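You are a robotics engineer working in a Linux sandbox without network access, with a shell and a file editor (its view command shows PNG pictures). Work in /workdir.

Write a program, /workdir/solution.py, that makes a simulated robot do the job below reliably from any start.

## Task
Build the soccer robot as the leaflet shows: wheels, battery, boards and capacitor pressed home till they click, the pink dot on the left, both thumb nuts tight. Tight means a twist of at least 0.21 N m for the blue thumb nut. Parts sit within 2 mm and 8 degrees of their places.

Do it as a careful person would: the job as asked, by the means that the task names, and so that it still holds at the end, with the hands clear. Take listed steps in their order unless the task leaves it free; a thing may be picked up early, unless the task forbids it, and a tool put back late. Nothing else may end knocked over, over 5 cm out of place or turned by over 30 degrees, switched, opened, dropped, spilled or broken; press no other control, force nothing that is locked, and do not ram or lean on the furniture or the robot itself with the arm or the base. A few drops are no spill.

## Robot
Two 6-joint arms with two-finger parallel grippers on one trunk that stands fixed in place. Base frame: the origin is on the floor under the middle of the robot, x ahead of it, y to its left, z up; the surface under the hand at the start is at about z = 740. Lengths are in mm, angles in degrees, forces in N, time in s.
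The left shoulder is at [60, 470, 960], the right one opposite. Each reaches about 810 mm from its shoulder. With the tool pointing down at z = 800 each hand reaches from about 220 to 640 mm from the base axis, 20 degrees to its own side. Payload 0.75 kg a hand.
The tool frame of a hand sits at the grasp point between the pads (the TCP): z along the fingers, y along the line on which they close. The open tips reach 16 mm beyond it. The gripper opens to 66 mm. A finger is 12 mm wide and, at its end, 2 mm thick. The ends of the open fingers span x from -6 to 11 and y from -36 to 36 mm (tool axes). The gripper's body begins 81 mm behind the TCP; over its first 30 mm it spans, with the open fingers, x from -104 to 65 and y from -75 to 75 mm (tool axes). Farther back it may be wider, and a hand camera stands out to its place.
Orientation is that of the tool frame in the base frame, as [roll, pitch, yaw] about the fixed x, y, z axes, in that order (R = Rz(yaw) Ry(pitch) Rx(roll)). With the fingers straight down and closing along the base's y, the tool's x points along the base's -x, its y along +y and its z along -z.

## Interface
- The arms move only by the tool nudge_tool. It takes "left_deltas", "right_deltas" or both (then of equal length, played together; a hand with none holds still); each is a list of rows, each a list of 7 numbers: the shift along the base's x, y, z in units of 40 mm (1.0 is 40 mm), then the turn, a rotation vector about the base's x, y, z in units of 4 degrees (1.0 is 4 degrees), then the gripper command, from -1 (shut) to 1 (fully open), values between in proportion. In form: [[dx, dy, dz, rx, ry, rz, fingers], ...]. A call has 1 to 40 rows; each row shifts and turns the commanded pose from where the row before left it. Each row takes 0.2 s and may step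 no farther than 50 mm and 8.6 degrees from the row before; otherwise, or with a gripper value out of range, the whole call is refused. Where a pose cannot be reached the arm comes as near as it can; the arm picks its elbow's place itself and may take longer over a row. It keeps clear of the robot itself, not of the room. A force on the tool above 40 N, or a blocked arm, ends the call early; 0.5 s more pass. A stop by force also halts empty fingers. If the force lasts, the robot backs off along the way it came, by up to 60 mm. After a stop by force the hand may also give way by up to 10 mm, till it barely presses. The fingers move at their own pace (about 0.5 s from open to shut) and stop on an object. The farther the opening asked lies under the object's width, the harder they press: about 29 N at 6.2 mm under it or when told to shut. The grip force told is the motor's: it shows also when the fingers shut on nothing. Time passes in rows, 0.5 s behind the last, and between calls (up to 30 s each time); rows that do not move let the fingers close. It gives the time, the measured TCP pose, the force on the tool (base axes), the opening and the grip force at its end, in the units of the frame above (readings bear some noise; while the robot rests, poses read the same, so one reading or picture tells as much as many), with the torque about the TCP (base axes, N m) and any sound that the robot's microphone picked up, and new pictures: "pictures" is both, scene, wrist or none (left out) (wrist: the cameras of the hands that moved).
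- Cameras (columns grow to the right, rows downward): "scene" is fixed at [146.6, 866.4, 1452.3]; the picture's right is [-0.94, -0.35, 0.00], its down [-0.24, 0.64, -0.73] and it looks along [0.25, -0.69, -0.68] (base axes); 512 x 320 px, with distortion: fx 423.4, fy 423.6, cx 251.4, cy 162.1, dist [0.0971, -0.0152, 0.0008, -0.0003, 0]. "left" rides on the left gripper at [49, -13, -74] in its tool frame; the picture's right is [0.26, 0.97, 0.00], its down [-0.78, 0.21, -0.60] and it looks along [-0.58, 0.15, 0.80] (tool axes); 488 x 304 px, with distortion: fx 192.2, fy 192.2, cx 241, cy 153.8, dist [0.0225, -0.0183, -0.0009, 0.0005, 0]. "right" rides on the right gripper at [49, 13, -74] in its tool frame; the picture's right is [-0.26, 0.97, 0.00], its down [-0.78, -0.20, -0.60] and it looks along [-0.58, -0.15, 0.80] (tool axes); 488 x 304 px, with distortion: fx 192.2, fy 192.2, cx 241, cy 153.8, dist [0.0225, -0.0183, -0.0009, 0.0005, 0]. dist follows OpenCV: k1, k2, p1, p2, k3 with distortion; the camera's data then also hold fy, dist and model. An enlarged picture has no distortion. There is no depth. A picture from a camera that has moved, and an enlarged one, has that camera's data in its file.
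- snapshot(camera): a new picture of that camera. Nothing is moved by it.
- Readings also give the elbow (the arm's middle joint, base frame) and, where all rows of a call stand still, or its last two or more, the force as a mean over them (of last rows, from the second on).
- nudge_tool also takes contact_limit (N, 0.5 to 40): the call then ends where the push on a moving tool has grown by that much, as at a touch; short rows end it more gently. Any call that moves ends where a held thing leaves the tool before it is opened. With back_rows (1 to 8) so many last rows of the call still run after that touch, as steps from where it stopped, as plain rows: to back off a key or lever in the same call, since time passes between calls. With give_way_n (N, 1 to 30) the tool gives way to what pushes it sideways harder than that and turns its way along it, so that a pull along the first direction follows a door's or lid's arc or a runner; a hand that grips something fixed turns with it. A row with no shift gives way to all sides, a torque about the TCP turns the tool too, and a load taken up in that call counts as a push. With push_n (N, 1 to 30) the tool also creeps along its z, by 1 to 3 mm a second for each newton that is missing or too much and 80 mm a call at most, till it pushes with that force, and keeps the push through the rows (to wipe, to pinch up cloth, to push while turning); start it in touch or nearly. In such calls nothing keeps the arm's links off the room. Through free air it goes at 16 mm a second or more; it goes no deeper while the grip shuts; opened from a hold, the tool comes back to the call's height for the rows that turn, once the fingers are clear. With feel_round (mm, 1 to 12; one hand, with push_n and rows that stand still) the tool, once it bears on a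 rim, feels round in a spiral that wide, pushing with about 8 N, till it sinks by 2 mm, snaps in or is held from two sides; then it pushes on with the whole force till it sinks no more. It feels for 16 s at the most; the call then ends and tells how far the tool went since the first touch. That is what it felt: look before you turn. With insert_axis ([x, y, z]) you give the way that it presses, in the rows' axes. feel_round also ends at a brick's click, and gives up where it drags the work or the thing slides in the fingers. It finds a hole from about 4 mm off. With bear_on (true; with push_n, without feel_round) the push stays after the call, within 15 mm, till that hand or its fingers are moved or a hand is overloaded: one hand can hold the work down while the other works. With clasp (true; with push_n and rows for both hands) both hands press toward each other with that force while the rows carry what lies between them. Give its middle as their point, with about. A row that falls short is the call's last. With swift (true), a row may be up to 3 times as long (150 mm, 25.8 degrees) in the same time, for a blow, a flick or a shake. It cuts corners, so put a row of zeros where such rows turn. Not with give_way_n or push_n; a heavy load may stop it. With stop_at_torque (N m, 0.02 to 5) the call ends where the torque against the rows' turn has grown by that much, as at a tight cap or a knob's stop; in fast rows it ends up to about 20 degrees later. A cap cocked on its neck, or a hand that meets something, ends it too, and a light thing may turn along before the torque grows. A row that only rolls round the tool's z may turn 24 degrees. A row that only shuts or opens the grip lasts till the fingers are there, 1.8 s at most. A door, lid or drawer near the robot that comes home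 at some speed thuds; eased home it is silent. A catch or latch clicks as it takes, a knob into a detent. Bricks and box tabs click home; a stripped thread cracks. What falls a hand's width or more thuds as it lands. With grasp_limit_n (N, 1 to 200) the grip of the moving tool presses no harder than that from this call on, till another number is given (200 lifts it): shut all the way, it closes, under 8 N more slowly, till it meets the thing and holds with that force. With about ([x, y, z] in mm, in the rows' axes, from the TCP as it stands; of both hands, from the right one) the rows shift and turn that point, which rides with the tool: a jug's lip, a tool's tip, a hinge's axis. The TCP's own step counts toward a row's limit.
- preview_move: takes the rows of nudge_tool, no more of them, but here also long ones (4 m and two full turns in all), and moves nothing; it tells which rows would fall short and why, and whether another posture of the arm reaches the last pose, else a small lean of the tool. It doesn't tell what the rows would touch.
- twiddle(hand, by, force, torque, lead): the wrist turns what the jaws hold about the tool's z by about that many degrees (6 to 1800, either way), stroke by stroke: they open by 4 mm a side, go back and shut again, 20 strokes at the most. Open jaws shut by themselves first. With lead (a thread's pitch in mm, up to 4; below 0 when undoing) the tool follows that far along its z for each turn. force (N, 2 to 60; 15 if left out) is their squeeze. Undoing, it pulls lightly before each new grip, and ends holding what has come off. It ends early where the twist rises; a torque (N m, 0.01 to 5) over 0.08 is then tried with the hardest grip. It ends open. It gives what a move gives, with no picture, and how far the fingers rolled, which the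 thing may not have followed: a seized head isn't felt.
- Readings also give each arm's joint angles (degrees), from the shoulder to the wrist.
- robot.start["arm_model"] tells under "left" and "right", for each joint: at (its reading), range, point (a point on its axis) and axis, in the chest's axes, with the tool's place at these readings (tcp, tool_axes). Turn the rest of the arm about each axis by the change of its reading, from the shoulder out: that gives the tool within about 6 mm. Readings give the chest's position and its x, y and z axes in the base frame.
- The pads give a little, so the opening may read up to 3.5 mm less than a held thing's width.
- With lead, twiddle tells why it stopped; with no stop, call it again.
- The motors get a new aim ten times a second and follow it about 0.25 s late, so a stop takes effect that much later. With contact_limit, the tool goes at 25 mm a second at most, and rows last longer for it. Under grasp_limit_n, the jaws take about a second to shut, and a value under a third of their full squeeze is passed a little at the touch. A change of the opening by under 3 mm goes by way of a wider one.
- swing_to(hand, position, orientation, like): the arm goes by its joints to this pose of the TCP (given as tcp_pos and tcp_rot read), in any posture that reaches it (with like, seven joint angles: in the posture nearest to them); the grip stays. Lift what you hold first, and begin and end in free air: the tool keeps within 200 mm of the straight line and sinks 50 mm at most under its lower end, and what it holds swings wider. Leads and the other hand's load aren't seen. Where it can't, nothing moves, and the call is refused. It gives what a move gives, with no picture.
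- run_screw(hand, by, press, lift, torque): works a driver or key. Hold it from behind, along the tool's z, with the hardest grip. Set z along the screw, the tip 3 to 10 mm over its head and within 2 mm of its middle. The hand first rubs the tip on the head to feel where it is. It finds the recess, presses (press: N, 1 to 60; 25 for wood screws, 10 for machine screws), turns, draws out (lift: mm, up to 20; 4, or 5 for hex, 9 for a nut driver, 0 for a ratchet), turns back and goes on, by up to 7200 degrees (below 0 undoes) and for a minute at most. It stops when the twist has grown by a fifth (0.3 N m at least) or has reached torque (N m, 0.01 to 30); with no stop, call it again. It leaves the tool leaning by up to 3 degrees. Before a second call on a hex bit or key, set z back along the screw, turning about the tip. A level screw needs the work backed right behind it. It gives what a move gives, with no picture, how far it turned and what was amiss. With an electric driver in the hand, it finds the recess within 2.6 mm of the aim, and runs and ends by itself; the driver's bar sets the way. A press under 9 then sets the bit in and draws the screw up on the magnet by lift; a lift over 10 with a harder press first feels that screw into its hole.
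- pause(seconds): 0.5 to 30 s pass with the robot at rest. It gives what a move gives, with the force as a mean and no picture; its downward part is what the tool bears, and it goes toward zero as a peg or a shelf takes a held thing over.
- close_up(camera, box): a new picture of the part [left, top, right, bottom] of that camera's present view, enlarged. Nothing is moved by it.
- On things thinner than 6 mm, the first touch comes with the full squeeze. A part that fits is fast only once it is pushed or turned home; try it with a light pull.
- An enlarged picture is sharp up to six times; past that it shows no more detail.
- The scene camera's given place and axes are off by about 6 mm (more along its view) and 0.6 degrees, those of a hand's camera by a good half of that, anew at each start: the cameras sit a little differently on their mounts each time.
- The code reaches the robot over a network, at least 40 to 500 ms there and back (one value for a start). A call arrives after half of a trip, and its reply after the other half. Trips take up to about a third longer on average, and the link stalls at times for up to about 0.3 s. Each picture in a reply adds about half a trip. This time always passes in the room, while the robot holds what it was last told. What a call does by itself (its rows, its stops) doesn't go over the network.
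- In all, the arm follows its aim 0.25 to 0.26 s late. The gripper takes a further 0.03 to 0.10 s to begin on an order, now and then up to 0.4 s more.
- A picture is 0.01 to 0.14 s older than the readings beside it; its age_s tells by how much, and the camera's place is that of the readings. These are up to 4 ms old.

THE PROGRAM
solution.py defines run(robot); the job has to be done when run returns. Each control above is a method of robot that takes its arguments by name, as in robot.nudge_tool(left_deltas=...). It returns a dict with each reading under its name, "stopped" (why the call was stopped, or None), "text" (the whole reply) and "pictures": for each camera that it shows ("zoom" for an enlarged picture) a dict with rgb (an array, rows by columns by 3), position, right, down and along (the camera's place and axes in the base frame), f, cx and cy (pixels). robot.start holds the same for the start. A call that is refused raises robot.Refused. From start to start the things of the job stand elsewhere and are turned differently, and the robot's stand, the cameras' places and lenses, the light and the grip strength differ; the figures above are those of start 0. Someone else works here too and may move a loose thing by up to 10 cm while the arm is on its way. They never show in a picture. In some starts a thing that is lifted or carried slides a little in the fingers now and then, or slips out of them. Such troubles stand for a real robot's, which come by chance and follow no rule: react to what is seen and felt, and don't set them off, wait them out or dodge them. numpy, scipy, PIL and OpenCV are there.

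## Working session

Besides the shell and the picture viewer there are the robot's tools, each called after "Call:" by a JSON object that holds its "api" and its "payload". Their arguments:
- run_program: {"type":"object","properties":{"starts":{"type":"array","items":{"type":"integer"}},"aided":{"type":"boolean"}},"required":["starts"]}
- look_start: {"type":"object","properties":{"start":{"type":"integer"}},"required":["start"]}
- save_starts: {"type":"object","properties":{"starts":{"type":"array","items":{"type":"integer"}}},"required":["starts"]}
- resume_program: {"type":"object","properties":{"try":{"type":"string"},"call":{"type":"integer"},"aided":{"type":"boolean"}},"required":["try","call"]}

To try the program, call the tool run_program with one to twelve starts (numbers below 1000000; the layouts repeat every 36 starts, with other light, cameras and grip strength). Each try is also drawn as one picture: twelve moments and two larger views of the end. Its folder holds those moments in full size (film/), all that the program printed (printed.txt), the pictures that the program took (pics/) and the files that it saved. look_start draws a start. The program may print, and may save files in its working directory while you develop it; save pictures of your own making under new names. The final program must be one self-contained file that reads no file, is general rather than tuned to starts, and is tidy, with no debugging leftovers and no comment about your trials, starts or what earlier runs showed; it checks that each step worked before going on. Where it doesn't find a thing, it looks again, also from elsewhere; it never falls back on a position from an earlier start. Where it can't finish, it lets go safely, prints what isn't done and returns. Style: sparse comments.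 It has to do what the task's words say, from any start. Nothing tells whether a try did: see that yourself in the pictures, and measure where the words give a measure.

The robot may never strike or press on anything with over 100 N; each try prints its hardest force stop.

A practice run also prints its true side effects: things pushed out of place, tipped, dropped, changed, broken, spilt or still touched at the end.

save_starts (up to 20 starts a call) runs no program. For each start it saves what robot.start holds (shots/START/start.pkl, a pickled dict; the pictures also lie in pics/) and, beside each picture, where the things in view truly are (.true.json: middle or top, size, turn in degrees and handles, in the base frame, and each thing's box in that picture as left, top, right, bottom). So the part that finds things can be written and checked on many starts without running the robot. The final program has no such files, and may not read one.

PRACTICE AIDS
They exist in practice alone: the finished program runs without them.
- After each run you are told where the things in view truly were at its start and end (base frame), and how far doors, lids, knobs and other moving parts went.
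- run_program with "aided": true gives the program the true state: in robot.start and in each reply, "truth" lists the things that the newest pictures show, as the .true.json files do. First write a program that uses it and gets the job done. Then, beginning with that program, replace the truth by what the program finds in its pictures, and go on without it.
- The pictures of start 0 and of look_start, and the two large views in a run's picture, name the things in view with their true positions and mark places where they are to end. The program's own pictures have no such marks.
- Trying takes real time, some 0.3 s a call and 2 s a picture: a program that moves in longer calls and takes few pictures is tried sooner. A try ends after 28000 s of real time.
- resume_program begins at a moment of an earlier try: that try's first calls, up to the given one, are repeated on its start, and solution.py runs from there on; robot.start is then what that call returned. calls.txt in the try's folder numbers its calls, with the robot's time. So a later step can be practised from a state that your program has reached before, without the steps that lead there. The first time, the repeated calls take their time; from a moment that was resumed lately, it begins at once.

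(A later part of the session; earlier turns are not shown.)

```bash
cd /workdir && cat dev/job.py | head -520
```

```text
# ---------------------------------------------------------------- the work

# Places (x, y, z), yaw and tilt of the left hand from which its camera takes in the table; the last four are spares.
OVERVIEWS = ((330, 530, 1070, -90, 0), (330, 460, 1070, -120, -20), (555, 390, 1070, -120, -20), (555, 530, 1070, -90, -10),
             (465, 180, 1020, 30, -20), (330, 180, 1070, -30, -10), (375, 250, 1070, -90, -20),
             (510, 250, 1070, 60, 12), (240, 180, 1070, 0, 12), (300, 330, 1000, -30, 0), (450, 400, 1000, 0, 0))
CLICKS = ('wheel', 'battery', 'capacitor', 'blue', 'red')
LANDMARKS = ('motor', 'deck', 'solenoid', 'battery', 'bar')
# How far short of its seat a part that does not click may be let go.
LET_GO = {'solenoid': 3, 'motor': 4, 'deck': 12, 'spacer': 45, 'bar': 10, 'nut': 6}


class Lost(Trouble):
    """The part is not in the hand, or not where it was."""


class Missing(Trouble):
    """Trying again cannot help."""


class Shifted(Trouble):
    """The chassis is not where it was."""


def overview_pose(side, spot):
    x, y, z, yaw, tilt = spot
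    k = 1 if side == 'left' else -1
    return pose((x, k * y, z), turn(Z * k * yaw) @ turn(-Y * tilt) @ DOWN)


def box_round(thing, T=None, margin=0.):
    shape = thing.kind.shape
    corners = np.array(np.meshgrid(*np.c_[shape.lo - margin, shape.hi + margin])).reshape(3, -1).T
    return apply(thing.T if T is None else T, corners)


def in_place(thing, T, doubt):
    off = misfit(thing.kind, thing.T, T)
    return np.linalg.norm(off[:3] * (1, 1, 0.3 if thing.kind.name == 'nut' else 1)) < 1.3 + 0.7 * doubt and np.linalg.norm(off[3:]) < 4 + 2 * doubt


def bias(view, p):
    """Covariance of what no fit can tell: edges that lie a little off the model's put a thing nearer or farther."""
    sight = np.r_[p - view.T[:3, 3], 0, 0, 0]
    return spread([0.25] * 6) + np.outer(sight, sight) / 110 ** 2


class Job:
    def __init__(self, robot):
        self.robot, self.world = robot, World()
        self.arms = {side: Arm(robot, side) for side in SIDES}

    # ---- moving

    def route(self, arm, goal):
        """Joint readings that lead to the goal clear of everything, lifted as far as that takes."""
        world, side, other = self.world, arm.side, self.arms[OTHER[arm.side]]
        points = thin(np.vstack(world.around(SHOULDER[side], 1100, arm.held)), 7)
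        tall = thin(points[points[:, 2] > TABLE + 60], 20)
        bodies = [(gripper(side, opened(max(arm.width, 33 * arm.grip + 33), 1)), EYE)]
        if arm.held:
            bodies.append((arm.held.kind.bounds, inv(arm.hold.grip)))

        def room(q):
            T = fk(side, q + arm.offsets)
            near = points[np.abs(points - T[:3, 3]).max(1) < 270]
            gaps = [min(clearance(shape, T @ H, near), apply(T @ H, shape.tips)[:, 2].min() - TABLE) for shape, H in bodies]
            return min(*gaps, limb_gap(side, q, tall), arms_gap(side, q + arm.offsets, other.side, other.q + other.offsets) / 3)

        ends = np.array([arm.q, goal])
        apart = np.abs(np.diff(ends, axis=0)[0]) @ (8, 8, 5, 3, 3, 1.2)
        s = (1 - np.cos(np.linspace(0, np.pi, int(apart / 45) + 4)))[:, None] / 2
        floor = np.minimum(10, np.minimum(room(arm.q) - 1 + s * apart / 12, room(goal) - 1 + (1 - s) * apart / 12))[:, 0]
        best = -np.inf, None
        for lift, draw in ((0, 0), (30, 0), (70, 0), (120, 30), (180, 80), (120, 150), (250, 150)):
            path = ends[0] + s * (ends[1] - ends[0])
            if lift:
                u = np.linspace(0, 1, len(s))
                for k in range(1, len(s) - 1):
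                    path[k, :3] = raised(side, path[k], *np.multiply((lift, draw), min(1, 3.5 * u[k], 3.5 - 3.5 * u[k])))
            gap = min(room(q) - f for q, f in zip(path[1:-1], floor[1:-1]))
            best = max(best, (gap, path), key=lambda b: b[0])
            if gap >= 0:
                break
        trace('route', side, best[0], lift, len(s))
        if best[0] < -6:
            raise Trouble('no free way for the %s arm' % side)
        return best[1][1:]

    def travel(self, arm, G):
        q = arm.aim(G)
        if np.isnan(q).any():
            raise Trouble('a pose is out of reach')
        if arm.adrift:
            arm.anchor()
        arm.follow(self.route(arm, q))
        self.check(arm)

    def check(self, arm):
        stopped, thing = arm.reply['stopped'], arm.held
        if arm.way_out and 'snap' in arm.heard:
            return
        if thing and (arm.width < max(arm.hold.width - 9, 0.4 * arm.hold.width - 1.5) or 'left the tool' in str(stopped) and arm.width < arm.hold.width - 1):
            self.drop(arm)
        if stopped:
            raise Trouble('the %s arm was stopped: %s' % (arm.side, stopped))

    def drop(self, arm):
        thing, arm.held = arm.held, None
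        self.world.lose(thing, arm.T[:3, 3])
        raise Lost('the %s slipped out' % thing.kind.name)

    def rest(self, arm):
        k = 1 if arm.side == 'left' else -1
        if k * arm.T[1, 3] < 420 or arm.T[2, 3] < 930:
            self.travel(arm, pose((380, 470 * k, 980), DOWN))

    # ---- seeing

    def scenery(self, view, *without):
        things = [(t.kind.shape, t.T) for t in self.world.things if t not in without and t is not self.world.carried]
        for arm in self.arms.values():
            things.append((fingers_shape(round(arm.width, 1)), view.tool if arm is view.arm else arm.T))
            if arm is not view.arm:
                things.append((palm(arm.side), arm.T))
            if arm.held and arm.held not in without:
                things.append((arm.held.kind.shape, arm.T @ inv(arm.hold.grip)))
        eye, ahead = view.T[:3, 3], view.rays(view.size / 2)
        cone = np.arctan(np.linalg.norm(view.size) / 2 / view.f)
        return [(shape, T) for shape, T in things for to in [apply(T, shape.mid) - eye]
                if np.arccos(unit(to) @ ahead) < cone + np.arcsin(min(1, shape.radius / np.linalg.norm(to)))]

    def find(self, view, thing, slack, hunt, T=None, fix=EYE):
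        """Like locate, for a part that is looked for at T, with the rest of the scene moved by fix."""
        T = thing.T if T is None else T
        others = [(shape, U if U is view.tool else fix @ U) for shape, U in self.scenery(view, thing)]
        found, share, cov = locate(view, thing.kind.shape, T, others, slack, hunt, spins=(0, 7.5, -7.5) if thing.kind.name == 'wheel' else (0,))
        trace('find', view, [(thing.kind.shape, found)], others, share, found, T, cov)
        return found, share, cov

    def sight(self, view, fix=EYE, *without):
        """The correction that lays the assembly as it is known on the one in this picture, or None, and its covariance."""
        chassis = self.world.chassis
        riders = [t for t in self.world.things if t.fitted and t.kind.name in LANDMARKS and t not in without]
        others = [(shape, U if U is view.tool else fix @ U) for shape, U in self.scenery(view, chassis, *riders)]
        T, share, cov = locate(view, chassis.kind.shape, fix @ chassis.T, others, (2, 2, 2, .6, .6, .8), 9,
                               [(t.kind.shape, inv(chassis.T) @ t.T) for t in riders])
        trace('sight', view, [(t.kind.shape, T @ inv(chassis.T) @ t.T) for t in (chassis, *riders)], others, share, T, chassis.T, cov)
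        return T @ inv(chassis.T) if share > 0.5 else None, cov

    def grope(self, arm, view, tool, fix=EYE, doubt=0):
        """Look for the held part where the hand at tool should have it. It may have swung between the pads."""
        thing, T, pads = arm.held, tool @ inv(arm.hold.grip), apply(tool, (PAD, 0, TIP - 4))
        lever = carried(np.eye(3), apply(T, thing.kind.shape.mid) - pads)
        slack = lever @ spread((1.5, .4, 1.5, 1, 4, 1), tool) @ lever.T + spread((0, 0, 0, 0, 0, 5 * (thing.kind.name == 'capacitor')), T) + doubt
        best = T, 0.35, slack
        for swung in (0, 10, -10, 22, -22, 38, -38):
            found = self.find(view, thing, slack, 8, nudged(T, np.r_[0, 0, 0, swung * tool[:3, 1]], pads), fix)
            if found[1] > best[1] + 0.07:
                best = found
            if best[1] > 0.6:
                break
        return best

    def feel(self, arm, view, fix=EYE):
        """Measure how the part sits in the hand. Gives the covariance of that."""
        T, share, cov = self.grope(arm, view, view.tool, fix)
        arm.hold = arm.hold._replace(grip=inv(T) @ view.tool)
        if share < 0.4 and arm.width < 1:
            self.drop(arm)
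        return cov

    def viewpoints(self, point, tilts, distance):
        """Arm, tool pose and direction of view for the easy poses from which a free hand sees this point."""
        points = thin(np.vstack(self.world.around(point, 500)), 8)
        for arm in (a for a in self.arms.values() if not a.held):
            for yaw, tilt, roll in np.array(np.meshgrid(range(-120, 121, 20), tilts, (0, 60, -60))).reshape(3, -1).T:
                G = self.view_pose(arm, point, yaw, tilt, roll, distance)
                q, eye = ik(arm.side, G), (G @ arm.camera)[:3, 3]
                if strain(q) < 4 and G[2, 3] > TABLE + 60 and clearance(gripper(arm.side, 66), G, points) > 11 and limb_gap(arm.side, q, points) > 15:
                    way, along = unit(point - eye), (point - points) @ unit(point - eye)
                    blocked = ((np.linalg.norm(np.cross(points - point, way), axis=1) < 14) & (along > 35)).sum()
                    yield strain(q) / 3 + abs(roll) / 90 + min(blocked, 12) / 3, arm, G, way

    def glances(self, point, radius, tilts, distance, count):
        """Close pictures of a place from directions as different as can be had."""
        options, ways = list(self.viewpoints(point, tilts, distance)), []
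        while options and len(ways) < count:
            _, arm, G, way = min(options, key=lambda o: o[0] + 6 * max([o[3] @ w for w in ways], default=0))
            options = [o for o in options if o[3] @ way < 0.94]
            try:
                self.rest(self.arms[OTHER[arm.side]])
                arm.grip = 1.
                self.travel(arm, G)
            except Lost:
                raise
            except Trouble:
                continue
            ways.append(way)
            arm.send([arm.cmd])
            yield arm.look(point + radius * np.vstack([np.eye(3), -np.eye(3)]))

    def study(self, thing):
        """Take a closer look at a part whose pose is in doubt."""
        world, name = self.world, thing.kind.name
        views = list(self.glances(thing.centre, thing.kind.shape.radius + 14, (30, 45, 60), 230, 4 if name == 'capacitor' else 3))
        others = [t for t in world.things if t is not thing]
        T, share, _ = confirm(views, others, thing.kind, thing.T, (4, 4, 3, 3, 3, 5))
        found = detect(views, others, name, 1, thing.centre[2] > TABLE + 42) + [Thing(thing.kind, *settled(thing.kind, T), share)]
        found = max((t for t in found if np.linalg.norm(t.centre - thing.centre) < 30), key=lambda t: t.surety)
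        trace('note', 'studied', name, len(views), '%.2f %.2f' % (share, found.surety), misfit(found.kind, thing.T, found.T))
        if found.surety > 0.5:
            thing.T, thing.slack = found.T, found.slack
        elif len(views) > 1:
            world.lose(thing, thing.centre)
            raise Lost('the %s is not where it was' % name)
        if name == 'capacitor':
            thing.T, thing.slack = keyed(views, others, thing.T), (*thing.slack[:5], 1 if thing.T[2, 2] > 0.9 else 4)
        thing.studied = True

    def search(self, name):
        """Look for missing parts of a kind, first round where one was last known."""
        world, views = self.world, []
        near = np.r_[world.last_seen.get(name, world.chassis.centre)[:2], TABLE]

        def remoteness(option):
            p = apply(inv(overview_pose(*option) @ self.arms[option[0]].camera), near)
            return np.linalg.norm(p) + 500 * np.linalg.norm(np.maximum(np.abs(p[:2] / max(p[2], 1) - (0, -0.5)) - (0.9, 0.15), 0))
        for side, spot in sorted(((side, spot) for side in SIDES for spot in OVERVIEWS), key=remoteness):
            views.append(self.overview(side, spot))
            found = detect(views[-8:], world.things, name, world.missing(name), True) if len(views) > 1 else []
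            found = [t for t in found if t.surety > 0.7 - 0.025 * len(views)]
            if found:
                trace('note', 'refound', name, len(views), *[(t.centre, round(t.surety, 2), t.T[2, :3]) for t in found])
                world.things += found
                return

    def relocate(self):
        """Find the chassis anew, with all that is on it."""
        world, chassis = self.world, self.world.chassis
        built = [t for t in world.things if t.fitted]
        for arm in self.arms.values():
            self.rest(arm)
        for view in self.glances(chassis.centre, 125, (20, 35), 290, 3):
            riders = [(t.kind.shape, inv(chassis.T) @ t.T) for t in built if t.kind.name in LANDMARKS]
            T, share, _ = locate(view, chassis.kind.shape, chassis.T, self.scenery(view, *built), (8, 8, 4, 3, 3, 4), 35, riders, (0, 8, -8, 16, -16))
            trace('note', 'relocated', share, misfit(chassis.kind, chassis.T, T))
            if share > 0.6:
                move = T @ inv(chassis.T)
                for t in built:
                    t.T = move @ t.T
                return

    # ---- taking

    def take(self, thing, hold):
        arm, kind = self.arms[hold.side], thing.kind
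        self.rest(self.arms[OTHER[hold.side]])
        G = hold.part @ hold.grip
        arm.grip = 1.
        thing.failed.append(hold)
        self.travel(arm, back(G, STANDOFF))
        for distance, slack in ((22, thing.slack), (0, np.multiply(thing.slack, (.4, .4, .6, .7, .7, .4)))):
            T, share, _ = self.find(arm.look(box_round(thing, margin=3 * slack[0])), thing, slack, 3 * slack[0])
            if share < 0.45:
                self.world.lose(thing, thing.centre)
                raise Lost('the %s is not where it was' % kind.name)
            G, thing.T = nudged(G, misfit(kind, thing.T, T), thing.centre), T
            arm.grip = opened(hold.width) / 33 - 1
            arm.line(back(G, distance), pace=10)
            self.check(arm)
        arm.settle(G, 1.8, tries=2)
        arm.fingers(0)
        trace('note', 'gripped', kind.name, arm.width, hold.width, arm.miss(G))
        if abs(arm.width - hold.width + 1.5) > 4.5:
            thing.studied, thing.surety = False, 0
            raise Trouble('the %s is not in the grip' % kind.name)
        arm.held = self.world.carried = thing
        aligning = np.degrees(np.cross(thing.T[:3, :3] @ hold.grip[:3, 1], G[:3, 1]))
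        aligning -= thing.T[:3, 2] * (aligning @ thing.T[:3, 2]) * (kind.name == 'capacitor')
        T = nudged(thing.T, np.r_[0, 0, 0, aligning], apply(G, (PAD, 0, TIP - 4)))
        arm.hold = hold._replace(grip=inv(T) @ G @ pose(apply(inv(G), arm.T[:3, 3]) * (1, 0, 1)))
        (way, stroke), thing.exit = thing.exit, (Z, 37)
        thing.failed.pop()
        arm.line(pose(way * (stroke + 8)) @ arm.T, pace=10, free=False)
        self.check(arm)
        self.feel(arm, arm.look(box_round(thing, arm.T @ inv(arm.hold.grip), 6)))

    def hand_over(self, giver, taker_hold):
        thing, taker = giver.held, self.arms[taker_hold.side]
        cost, T = meeting(self.world, thing.kind, giver.hold, taker_hold, True)
        thing.failed.append(taker_hold)
        if T is None:
            raise Trouble('the hands cannot meet')
        self.travel(giver, T @ giver.hold.grip)
        taker.grip = 1.
        self.travel(taker, back(T @ taker_hold.grip, STANDOFF))
        view = giver.look(box_round(thing, T, 10))
        view.on_table = False
        self.feel(giver, view)
        T = giver.T @ inv(giver.hold.grip)
        for distance, slack in ((22, (3, 3, 3, 1.2, 1.2, 1.2)), (0, (1.2, 1.2, 1.2, 1, 1, 1))):
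            view = taker.look(box_round(thing, T, 20))
            view.on_table = False
            hand = fingers_shape(round(giver.width, 1))
            others = [(s, U) for s, U in self.scenery(view, thing) if s is not hand or U is view.tool]
            found, share, cov = locate(view, thing.kind.shape, T, others, slack, 12, [(hand, giver.hold.grip)], good=0.6)
            trace('meet', view, [(thing.kind.shape, found), (hand, found @ giver.hold.grip)], others, share, found, T, cov)
            if share > 0.4:
                T = found
            taker.grip = opened(taker_hold.width) / 33 - 1
            taker.line(back(T @ taker_hold.grip, distance), pace=10)
            self.check(taker)
        taker.settle(T @ taker_hold.grip, 1.5, tries=2)
        taker.fingers(0)
        trace('note', 'taken', taker.width, taker_hold.width, taker.miss(T @ taker_hold.grip))
        if abs(taker.width - taker_hold.width + 1.5) > 4.5:
            raise Trouble('the %s did not change hands' % thing.kind.name)
        giver.fingers(opened(giver.hold.width, 9))
        taker.held, taker.hold, giver.held = thing, thing.failed.pop(), None
        giver.line(back(giver.T, STANDOFF), pace=10)
        self.rest(giver)
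        view = taker.look(box_round(thing, taker.T @ inv(taker_hold.grip), 6))
        view.on_table = False
        self.feel(taker, view)

    # ---- putting

    def promise(self, arm, T, V, watcher, doubt):
        """The covariance that is left of doubt about the held part at T once the watcher has seen it from V."""
        shape, camera = arm.held.kind.shape, V @ watcher.camera
        centre = apply(T, shape.mid)
        view = View(dict(rgb=np.zeros((304, 488, 3)), f=500, cx=244, cy=402, position=camera[:3, 3],
                         **dict(zip(('right', 'down', 'along'), camera[:3, :3].T))))
        others = [(t.kind.shape, t.T) for t in self.world.things if t.fitted] + [(gripper(arm.side, round(arm.width)), T @ arm.hold.grip)]
        e, H = Edges(view, shape, T, others, 8, 60), np.eye(6) / 400
        if len(e.P):
            W, _, across = e.place(T)
            J = edge_rows(view, W, across, centre)
            H = H + 0.5 * J.T @ (J * e.weight[:, None])
        return np.linalg.inv(np.linalg.inv(doubt) + np.linalg.inv(np.linalg.inv(H) + bias(view, centre)))

    def watch(self, arm, seat, goal, doubt):
        """Bring the free hand's camera to where it best sees what the hand's own cannot. Tells whether that worked."""
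        kind, watcher, entry = arm.held.kind, self.arms[OTHER[arm.side]], pose(goal.way * (goal.stroke + 12)) @ seat
        point = apply(entry, kind.shape.mid) - goal.way * kind.lead
        tip = carried(np.eye(3), -goal.way * kind.lead)
        tip = np.vstack([(np.eye(3) - 0.8 * np.outer(goal.way, goal.way)) @ tip[:3], 0.15 * (np.eye(3) - kind.round * np.outer(seat[:3, 2], seat[:3, 2])) @ tip[3:]])
        postures = [ik(arm.side, U) for U in (arm.T, seat @ arm.hold.grip, back(seat @ arm.hold.grip, STANDOFF))]
        spots = [(cost + distance / 120, V, sight * distance) for distance in np.add((190, 245, 300), max(kind.shape.radius - 35, 0))
                 for cost, _, V, sight in self.viewpoints(point, (35, 50, 62), distance)]
        options = []
        for cost, V, sight in sorted(spots, key=lambda s: s[0]):
            if options and cost + 2.5 > min(o[0] for o in options):
                break
            q = ik(watcher.side, V)
            if all(unit(sight) @ unit(o[2]) < 0.98 for o in options) and all(arms_gap(watcher.side, q, arm.side, r) > 27 for r in postures) and limb_gap(
                    arm.side, postures[0], np.linspace(point - sight, point, 12)) > 15:
                options.append((cost + 5 * np.sqrt(np.trace(tip @ self.promise(arm, entry, V, watcher, doubt) @ tip.T)), V, sight, cost))
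        for cost, V, sight, c0 in sorted(options, key=lambda o: o[0])[:3]:
            try:
                self.travel(watcher, V)
            except Trouble:
                continue
            trace('note', 'watch', len(options), c0, (cost - c0) / 5, np.sqrt(np.trace(tip @ doubt @ tip.T)), np.linalg.norm(sight), 100 * unit(sight), 100 * unit(point - (arm.T @ arm.camera)[:3, 3]))
            watcher.send([watcher.cmd])
            return True
        return False

    def glimpse(self, arm, eye, seat, fixes):
        """A picture of the held part and its seat, and the covariance (about the part) with which it shows the chassis; None if it does not."""
        thing, T = arm.held, arm.T @ inv(arm.hold.grip)
        view = eye.look(np.vstack([box_round(thing, T, 5), box_round(thing, seat, 38)]))
        fix, cov = self.sight(view, fixes[eye])
        if fix is None:
            return view, None
        fixes[eye], lever = fix, carried(np.eye(3), apply(T, thing.kind.shape.mid) - self.world.chassis.centre)
        return view, 2 * lever @ cov @ lever.T + bias(view, apply(T, thing.kind.shape.mid))

    def aim_at(self, arm, seat, goal, fixes):
        """Look at the part and its seat with the cameras in fixes. Gives the tool's pose at the seat, the part's leading point and the covariance."""
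        kind, way, watcher = arm.held.kind, goal.way, self.arms[OTHER[arm.side]]
        view, own = self.glimpse(arm, arm, seat, fixes)
        in_hand = 2 * self.feel(arm, view, fixes[arm])
        doubt = in_hand + (spread((2, 2, 2, .6, .6, 1)) if own is None else own)
        tool = inv(fixes[arm]) @ arm.T
        T = tool @ inv(arm.hold.grip)
        view, other = self.glimpse(arm, watcher, seat, fixes) if watcher in fixes else (None, None)
        if other is not None:
            seen, share, cov = self.grope(arm, view, fixes[watcher] @ tool, fixes[watcher], spread((2.5, 2.5, 2.5, 1, 1, 1)))
            if share > 0.45:
                centre, gain = apply(T, kind.shape.mid), np.linalg.inv(doubt + 2 * cov + other)
                news = misfit(kind, T, inv(fixes[watcher]) @ seen)
                trace('note', 'news', news, news @ gain @ news, in_hand @ gain @ news)
                arm.hold = arm.hold._replace(grip=inv(nudged(T, in_hand @ gain @ news, centre)) @ tool)
                T, doubt = nudged(T, doubt @ gain @ news, centre), doubt - doubt @ gain @ doubt
        elif own is None and watcher in fixes:
            raise Shifted('the chassis is not where it was')
        height = np.clip(-misfit(kind, T, seat)[:3] @ way, 0, goal.stroke)
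        miss = misfit(kind, T, pose(way * height) @ seat)
        trace('note', 'aim', miss, np.sqrt(np.diag(doubt)))
        G = pose(-way * height) @ nudged(arm.T, miss, apply(arm.T @ inv(arm.hold.grip), kind.shape.mid))
        return G, apply(inv(arm.hold.grip), kind.shape.mid) - kind.lead * way @ arm.T[:3, :3], doubt

    def approach(self, arm, seat, goal, fixes):
        """Bring the part just before its seat, in one direction, so that the joints' friction does not turn round."""
        way, aside = goal.way, np.zeros(3)
        for attempt in range(3):
            for height in (12, 6, 2.5):
                if height > 3:
                    G, lead, _ = self.aim_at(arm, seat, goal, fixes)
                arm.creep(pose(way * (goal.stroke + height) + aside) @ G, lead, way)
                self.check(arm)
                off = arm.miss(G, lead)[:3]
                left, off = -off @ way, off - way * (off @ way)
                aside = np.clip(aside + 0.35 * off * (height < 10), -1.5, 1.5)
                trace('note', 'near', left - goal.stroke, off, arm.miss(G, lead)[3:], arm.force)
                if left < goal.stroke + 3.5 and height < 10:
                    break
            if np.linalg.norm(off) < 1.4 + 0.4 * attempt or attempt == 2:
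                return pose(aside) @ G, lead
            arm.line(pose(way * (goal.stroke + 19)) @ G, pace=8)

    def slide(self, arm, G, lead, goal, rocks=()):
        """Lead the part toward its seat, rocking it by these amounts where it catches."""
        way, rocks = goal.way, list(rocks)
        left = aim = -arm.miss(G, lead)[:3] @ way
        while left > -1 and 'snap' not in arm.heard:
            step = 2.5 if left > goal.stroke - 8 or left < 8 or left - aim > 2 else min(9, left - 5)
            aim = max(min(aim, left) - step, left - max(step, 4.5), -4)
            arm.creep(pose(way * aim) @ G, lead, way, free=False)
            was, left = left, -arm.miss(G, lead)[:3] @ way
            trace('note', 'down', aim, left, arm.miss(pose(way * left) @ G, lead), arm.force, arm.heard)
            self.check(arm)
            if was - left < 0.9 and (left - aim > 3.2 or aim == -4):
                if left < 2.5 or not rocks:
                    return
                arm.rock(pose(way * aim) @ G, lead, way, rocks.pop(0))
                left = -arm.miss(G, lead)[:3] @ way
                trace('note', 'rocked', left, arm.miss(pose(way * left) @ G, lead), arm.force, arm.heard)
                self.check(arm)

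    def release(self, arm):
        arm.relax()
        arm.fingers(opened(arm.hold.width, 5))
        arm.held = self.world.carried = None
        arm.line(back(arm.T, 30), pace=8, free=False)
        arm.grip = 1.
        arm.line(pose(Z * 15) @ back(arm.T, 20))

    def insert(self, arm, seat, goal, fixes):
        """Try to bring the held part home. Tells whether it is far enough in to be let go."""
        name, way, left = arm.held.kind.name, goal.way, np.inf
        G, lead = self.approach(arm, seat, goal, fixes)
        for rocks in ([1.3], [2.2], [1.5], []):
            self.slide(arm, G, lead, goal, rocks)
            if 'snap' in arm.heard:
                return True
            G, lead, _ = self.aim_at(arm, seat, goal, fixes)
            was, left = left, -arm.miss(G, lead)[:3] @ way
            trace('note', 'left', left, arm.miss(pose(way * left) @ G, lead), arm.force, arm.heard)
            if np.linalg.norm(arm.miss(G)[3:]) > 7:
                return left < LET_GO.get(name, 0)
            if left < (goal.stroke - 5 if name in CLICKS else 1.5) or left > was - 0.8:
                break
        if name not in CLICKS or left > goal.stroke - 4:
            return left < LET_GO.get(name, 0)
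        for force in range(6, 13 if name == 'wheel' else 25, 3):
            arm.push(G, -way * force, lead)
            trace('note', 'push', force, arm.miss(G, lead), arm.force, arm.heard, arm.reply['stopped'])
            self.check(arm)
            if 'snap' in arm.heard:
                return True
        arm.relax()
        return 'snap' in arm.heard

    def put(self, arm, goal):
        thing, way, other = arm.held, goal.way, self.arms[OTHER[arm.side]]
        name = thing.kind.name
        place = min((Station(self.world, arm.side, thing, goal, arm.hold, askew).best(0) for askew in (False, True)), key=lambda h: h.cost)
        thing.failed.append(arm.hold)
        if not np.isfinite(place.cost):
            raise Trouble('the %s cannot be put on its place with this grip' % name)
        self.rest(other)
        self.travel(arm, pose(way * (goal.stroke + 32)) @ place.part @ arm.hold.grip)
        arm.heard = ''
        if not goal.final:
            self.feel(arm, arm.look(box_round(thing, arm.T @ inv(arm.hold.grip), 8)))
            G = place.part @ arm.hold.grip
            arm.line(pose(way * goal.stroke) @ G, pace=8)
            self.slide(arm, pose(-2 * way) @ G, np.zeros(3), goal)
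            thing.T, thing.slack, thing.failed = place.part, (4, 4, 1.5, .5, .5, 5), []
            return self.release(arm)
        above = pose(way * (goal.stroke + 21)) @ place.part
        arm.line(above @ arm.hold.grip, pace=8)
        self.check(arm)
        fixes = {arm: EYE}
        if self.watch(arm, place.part, goal, self.aim_at(arm, place.part, goal, fixes)[2]):
            fixes[other] = EYE
        arm.way_out = way, apply(above, thing.kind.shape.mid)
        for twist, lift in ((0, 0.4), (4, 1.2), (-4, 0), (8, 0.8), (-8, 0))[:5 if name == 'capacitor' else 3]:
            if self.insert(arm, pose(Z * lift * (name == 'wheel')) @ place.part @ spin(Z, twist * (name == 'capacitor')), goal, fixes):
                break
            self.withdraw(arm)
        else:
            raise Trouble('the %s does not go in' % name)
        snapped, arm.way_out = 'snap' in arm.heard, None
        thing.T, thing.fitted = goal.T, True
        self.release(arm)
        self.verify(thing, goal, list(fixes)[::-1], snapped)

    def withdraw(self, arm):
        """Draw the held part straight back out of its seat."""
        way, clear = arm.way_out
        if arm.adrift:
            arm.relax()
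        gap = (clear - apply(arm.T @ inv(arm.hold.grip), arm.held.kind.shape.mid)) @ way
        arm.line(pose(way * max(gap, 2)) @ arm.T, pace=6, free=False)
```

```bash
cd /workdir && sed -n 520,761p dev/job.py
```

```text
        arm.line(pose(way * max(gap, 2)) @ arm.T, pace=6, free=False)
        self.check(arm)
        if arm.adrift:
            arm.anchor()

    def measure(self, thing, first, within):
        """Where a fitted part truly is, from as many sides as it takes to know it that well; None if it is not seen."""
        T, cov, seen = thing.T, spread((2, 2, 3, 3, 3, 3)), False
        for view in itertools.chain(first, self.glances(thing.centre, thing.kind.shape.radius + 45, (45, 60), 230, 3)):
            fix, _ = self.sight(view, EYE, thing)
            if fix is not None:
                found, share, tight = self.find(view, thing, cov, 10, fix @ T, fix)
                if share > 0.5:
                    T, cov, seen = inv(fix) @ found, tight + spread([0.25] * 6), True
                    trace('note', 'after', misfit(thing.kind, thing.T, T), np.sqrt(np.diag(cov)))
                    if cov[2, 2] < within ** 2 and in_place(thing, T, within):
                        break
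        return T if seen else None

    def verify(self, thing, goal, eyes, snapped):
        """Make sure that the part has stayed in its place; if not, count it as loose again."""
        name, within = thing.kind.name, 2 if snapped or thing.kind.name == 'nut' else 0.7
        T = self.measure(thing, (eye.look(box_round(thing, margin=35)) for eye in eyes), within)
        if snapped if T is None else in_place(thing, T, within):
            return
        thing.fitted = False
        if T is None:
            self.world.lose(thing, thing.centre)
            raise Lost('the %s is not in its place' % name)
        thing.T, thing.slack, thing.exit = T, (2, 2, 2, 2, 2, 2), (goal.way, goal.stroke + 12)
        raise Trouble('the %s does not sit in its place' % name)

    # ---- getting on

    def recover(self, trouble):
        """Bring the hands back into free air after a step has failed."""
        trace('note', 'TROUBLE', trouble)
        for arm in sorted(self.arms.values(), key=lambda a: a.held is not None):
            try:
                if arm.held and arm.way_out:
                    self.withdraw(arm)
                elif not arm.held and (arm.grip < 1 or arm.reply['stopped']):
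                    arm.relax()
                    arm.fingers(opened(max(arm.width, 33 * arm.grip + 25), 8), grasp_limit_n=200)
                    arm.line(back(arm.T, 35), pace=8, free=False)
                    arm.grip = 1.
                    arm.line(pose(Z * 20) @ back(arm.T, 10), free=False)
            except Trouble:
                arm.anchor()
            arm.way_out = None
        if isinstance(trouble, Shifted):
            self.relocate()

    def next_way(self, name):
        world = self.world
        arm = next((a for a in self.arms.values() if a.held), None)
        if arm:
            way = choose(world, [arm.held], world.goals(arm.held.kind.name), arm.hold)
            return way if way.thing else set_down(world, arm.held, arm.hold)
        if not world.loose(name):
            self.search(name)
        if not world.loose(name):
            raise Missing('the %s is nowhere to be seen' % name)
        for thing in world.loose(name):
            if not thing.studied and (name in SOCKETS or thing.surety < 0.62):
                self.study(thing)
        way = choose(world, world.loose(name), world.goals(name))
        if way.thing:
            return way
        wanted = np.array([t.centre for t in world.loose(name)] + [g.T[:3, 3] for g in world.goals(name)])
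        for thing in sorted((t for t in world.things if not t.fitted), key=lambda t: np.linalg.norm(wanted - t.centre, axis=1).min())[:4]:
            way = aside(world, thing)
            if way.thing:
                return way
        raise Missing('there is no way to fit the %s' % name)

    def carry_out(self, way):
        trace('note', 'WAY', way.thing.kind.name, way.hold.side, way.cost, way.goal and way.goal.final, way.taker and way.taker.side, way.hold.grip[:3, 2:].T.ravel())
        arm = self.arms[way.hold.side]
        if not arm.held:
            self.take(way.thing, way.hold)
            if way.goal and not way.goal.final:
                self.put(arm, way.goal)
        elif way.taker:
            self.hand_over(arm, way.taker)
        else:
            self.put(arm, way.goal)

    def persist(self, step, done, tries):
        """Repeat a step, recovering from what goes wrong in it, till it is done."""
        trouble = Trouble('it takes too many tries')
        for _ in range(tries):
            try:
                if done():
                    return
                step()
            except Missing:
                raise
            except (Trouble, self.robot.Refused) as error:
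                trouble = error
                try:
                    self.recover(error)
                except (Trouble, self.robot.Refused):
                    continue
        if not done():
            raise trouble

    def fit_one(self, name):
        wanted = len(self.world.goals(name)) - 1
        before = [t for t in self.world.things if t.fitted]
        self.persist(lambda: self.carry_out(self.next_way(name)), lambda: len(self.world.goals(name)) <= wanted, 20)
        return next(t for t in self.world.things if t.fitted and t not in before)

    def make_room(self):
        """Set aside the parts that the growing robot would run into or hem in."""
        world, todo = self.world, hemmed_in(self.world)
        trace('note', 'HEMMED', *[(t.kind.name, t.centre) for t in todo])

        def step():
            arm = next((a for a in self.arms.values() if a.held), None)
            way = set_down(world, arm.held, arm.hold) if arm else aside(world, todo.pop())
            if way.thing:
                self.carry_out(way)
        self.persist(step, lambda: not todo and not world.carried, 4 + len(todo))

    # ---- tightening

    def tighten(self, nut):
        """Run the nut down its rod, stroke by stroke, till it resists."""
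        side, poses = turning_stroke(self.world, nut)
        arm, fix = self.arms[side], EYE
        rod = min((self.world.chassis.T @ pose((x, y, NUT_SEAT)) for x, y in RODS), key=lambda T: np.linalg.norm(T[:3, 3] - nut.centre))
        trace('note', 'stroke', side, len(poses), poses[0][:3, 2])
        self.rest(self.arms[OTHER[side]])
        arm.grip = opened(28, 10) / 33 - 1
        height = (nut.T[:3, 3] - rod[:3, 3]) @ Z
        self.travel(arm, pose(Z * 25) @ rod @ pose(Z * height) @ poses[0])
        arm.line(rod @ pose(Z * height) @ poses[0], pace=6)
        for stroke in range(45):
            view = arm.look(box_round(nut, margin=40))
            fix = next(f for f in (self.sight(view, fix, nut)[0], fix) if f is not None)
            T, share, _ = self.find(view, nut, (1, 1, 2, .3, .3, .1), 4, fix @ rod @ pose(Z * height), fix)
            seen = apply(inv(fix @ rod), T[:3, 3])
            height = seen[2]
            base = pose(T[:3, 3], rod[:3, :3])
            arm.settle(base @ poses[0], 1.5, tries=1)
            before = arm.miss(base @ poses[0])
            arm.fingers(0, grasp_limit_n=18)
            path = [arm.aim(base @ pose(-Z * 0.03 * k) @ G) for k, G in enumerate(poses)][1:]
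            reply = arm.follow(path, free=False, stop_at_torque=0.3)
            trace('note', 'turned', seen, before, arm.miss(base @ poses[-1]), arm.force, reply[side + '_ft_torque'], arm.width, nut_truth(self))
            if reply['stopped']:
                break
            arm.fingers(opened(28, 10))
            arm.follow([arm.aim(base @ pose(-Z * 0.6) @ G) for G in poses[-2::-1]])
        arm.fingers(opened(28, 10), grasp_limit_n=200)
        arm.line(pose(Z * 40) @ arm.T)
        view = arm.look(box_round(nut, margin=40))
        trace('note', 'end', nut_truth(self))

    # ---- getting to know the arms

    def view_pose(self, arm, point, yaw, tilt, roll, distance):
        """A tool pose that shows the point in the part of the picture that the fingers leave free."""
        out = point - SHOULDER[arm.side]
        R = turn(Z * (np.degrees(np.arctan2(out[1], out[0])) + yaw)) @ turn(-Y * tilt) @ DOWN @ turn(Z * roll)
        return pose(point - R @ apply(arm.camera, unit((0, -0.5, 1)) * distance), R)

    def overview(self, side, spot):
        arm = self.arms[side]
        self.rest(self.arms[OTHER[side]])
        arm.grip = 1.
        self.travel(arm, overview_pose(side, spot))
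        arm.send([arm.cmd])
        if arm.mount is arm.nominal:
            view = View(self.robot.close_up(camera=side, box=[120, 60, 360, 210])['pictures']['zoom'], arm.nominal)
            view.on_table = False
            T, share, cov = fit([view], fingers_shape(arm.width), EYE, slack=(5, 5, 5, .35, .35, .35), reach=8)
            trace('mount', view, [(fingers_shape(arm.width), T)], [], share, T, EYE, cov)
            if share > 0.6:
                arm.mount = inv(T) @ arm.nominal
        return arm.panorama()

    def gauge(self, view, sights, guess, rough):
        """Add this sight of the chassis to those by which the arms' errors are known."""
        chassis, arm = self.world.chassis, view.arm
        others = [(fingers_shape(round(view.width, 1)), arm.place(view).tool)]
        T, share, cov = chassis.T, 0, None
        for a in (0, 6, -6, 12, -12) if rough else (0,):
            start = nudged(chassis.T, np.r_[0, 0, 0, 0, 0, a], chassis.centre)
            T, share, cov = max((T, share, cov), fit([view], chassis.kind.shape, start, others, (20, 20, 20, 4, 4, 4), 8, 45), key=lambda f: f[1])
            if share > 0.7:
                break
        trace('calib', view, [(chassis.kind.shape, T)], others, share, T, chassis.T, spread((9,) * 6) if cov is None else cov)
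        if share > 0.55:
            sights.append((arm, view.q, inv(view.T) @ T, cov))
            chassis.T = calibrate(list(self.arms.values()), sights, chassis.T, guess)

    def calibrate(self, views, first):
        chassis, sights = self.world.chassis, []
        guess = chassis.T = pose((*chassis.T[:2, 3], TABLE + PLATE), turn(Z * rotvec(chassis.T)[2]))
        self.gauge(first, sights, guess, True)
        for arm in sorted(self.arms.values(), key=lambda a: a is not first.arm):
            self.rest(self.arms[OTHER[arm.side]])
            for wish in ((0, 20, 0), (30, 40, 0), (0, 55, 30), (-30, 40, 0), (0, 25, -100), (0, 30, 140)):
                poses = (self.view_pose(arm, chassis.centre, wish[0] * f, wish[1] + more, wish[2], 270) for more in (0, 10, 20, 30) for f in (1, 0.6))
                G = next((G for G in poses if strain(ik(arm.side, G)) < 6), None)
                if G is not None:
                    self.travel(arm, G)
                    arm.send([arm.cmd])
                    rough = sum(s[0] is arm for s in sights) < 2
                    self.gauge(arm.look(box_round(chassis, margin=25 if rough else 0)), sights, guess, rough)
            if sum(s[0] is arm for s in sights) < 2:
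                raise Trouble('the %s camera does not make out the chassis' % arm.side)
        for view in views:
            if view is not first and tinted(view.arm.place(view), box_round(chassis), 'finger').sum() < 3:
                self.gauge(view, sights, guess, False)
        for view in views:
            view.arm.place(view)

    def survey(self):
        """Look the table over, learn the arms' errors from the chassis and find the parts."""
        world, views = self.world, []
        for spots in (OVERVIEWS[:7], OVERVIEWS[7:]):
            views += [self.overview(side, spot) for side in SIDES for spot in spots]
            if world.chassis is None:
                first, T = spot_chassis(views)
                if first is None:
                    continue
                world.chassis = Thing(KINDS['chassis'], T)
                world.things, world.chassis.fitted = [world.chassis], True
                self.calibrate(views, first)
                world.meeting_point = np.array([50 + 0.6 * world.chassis.T[0, 3], 0, 950.])
            world.things = [world.chassis]
            for name, (count, *_) in MARKS.items():
                world.things += detect(views, world.things, name, count)
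            world.clutter, world.bare = carve(views, world.things)
            if not any(world.missing(name) for name in MARKS):
                break
        if world.chassis is None:
            raise Trouble('the chassis is nowhere to be seen')
        return views
```

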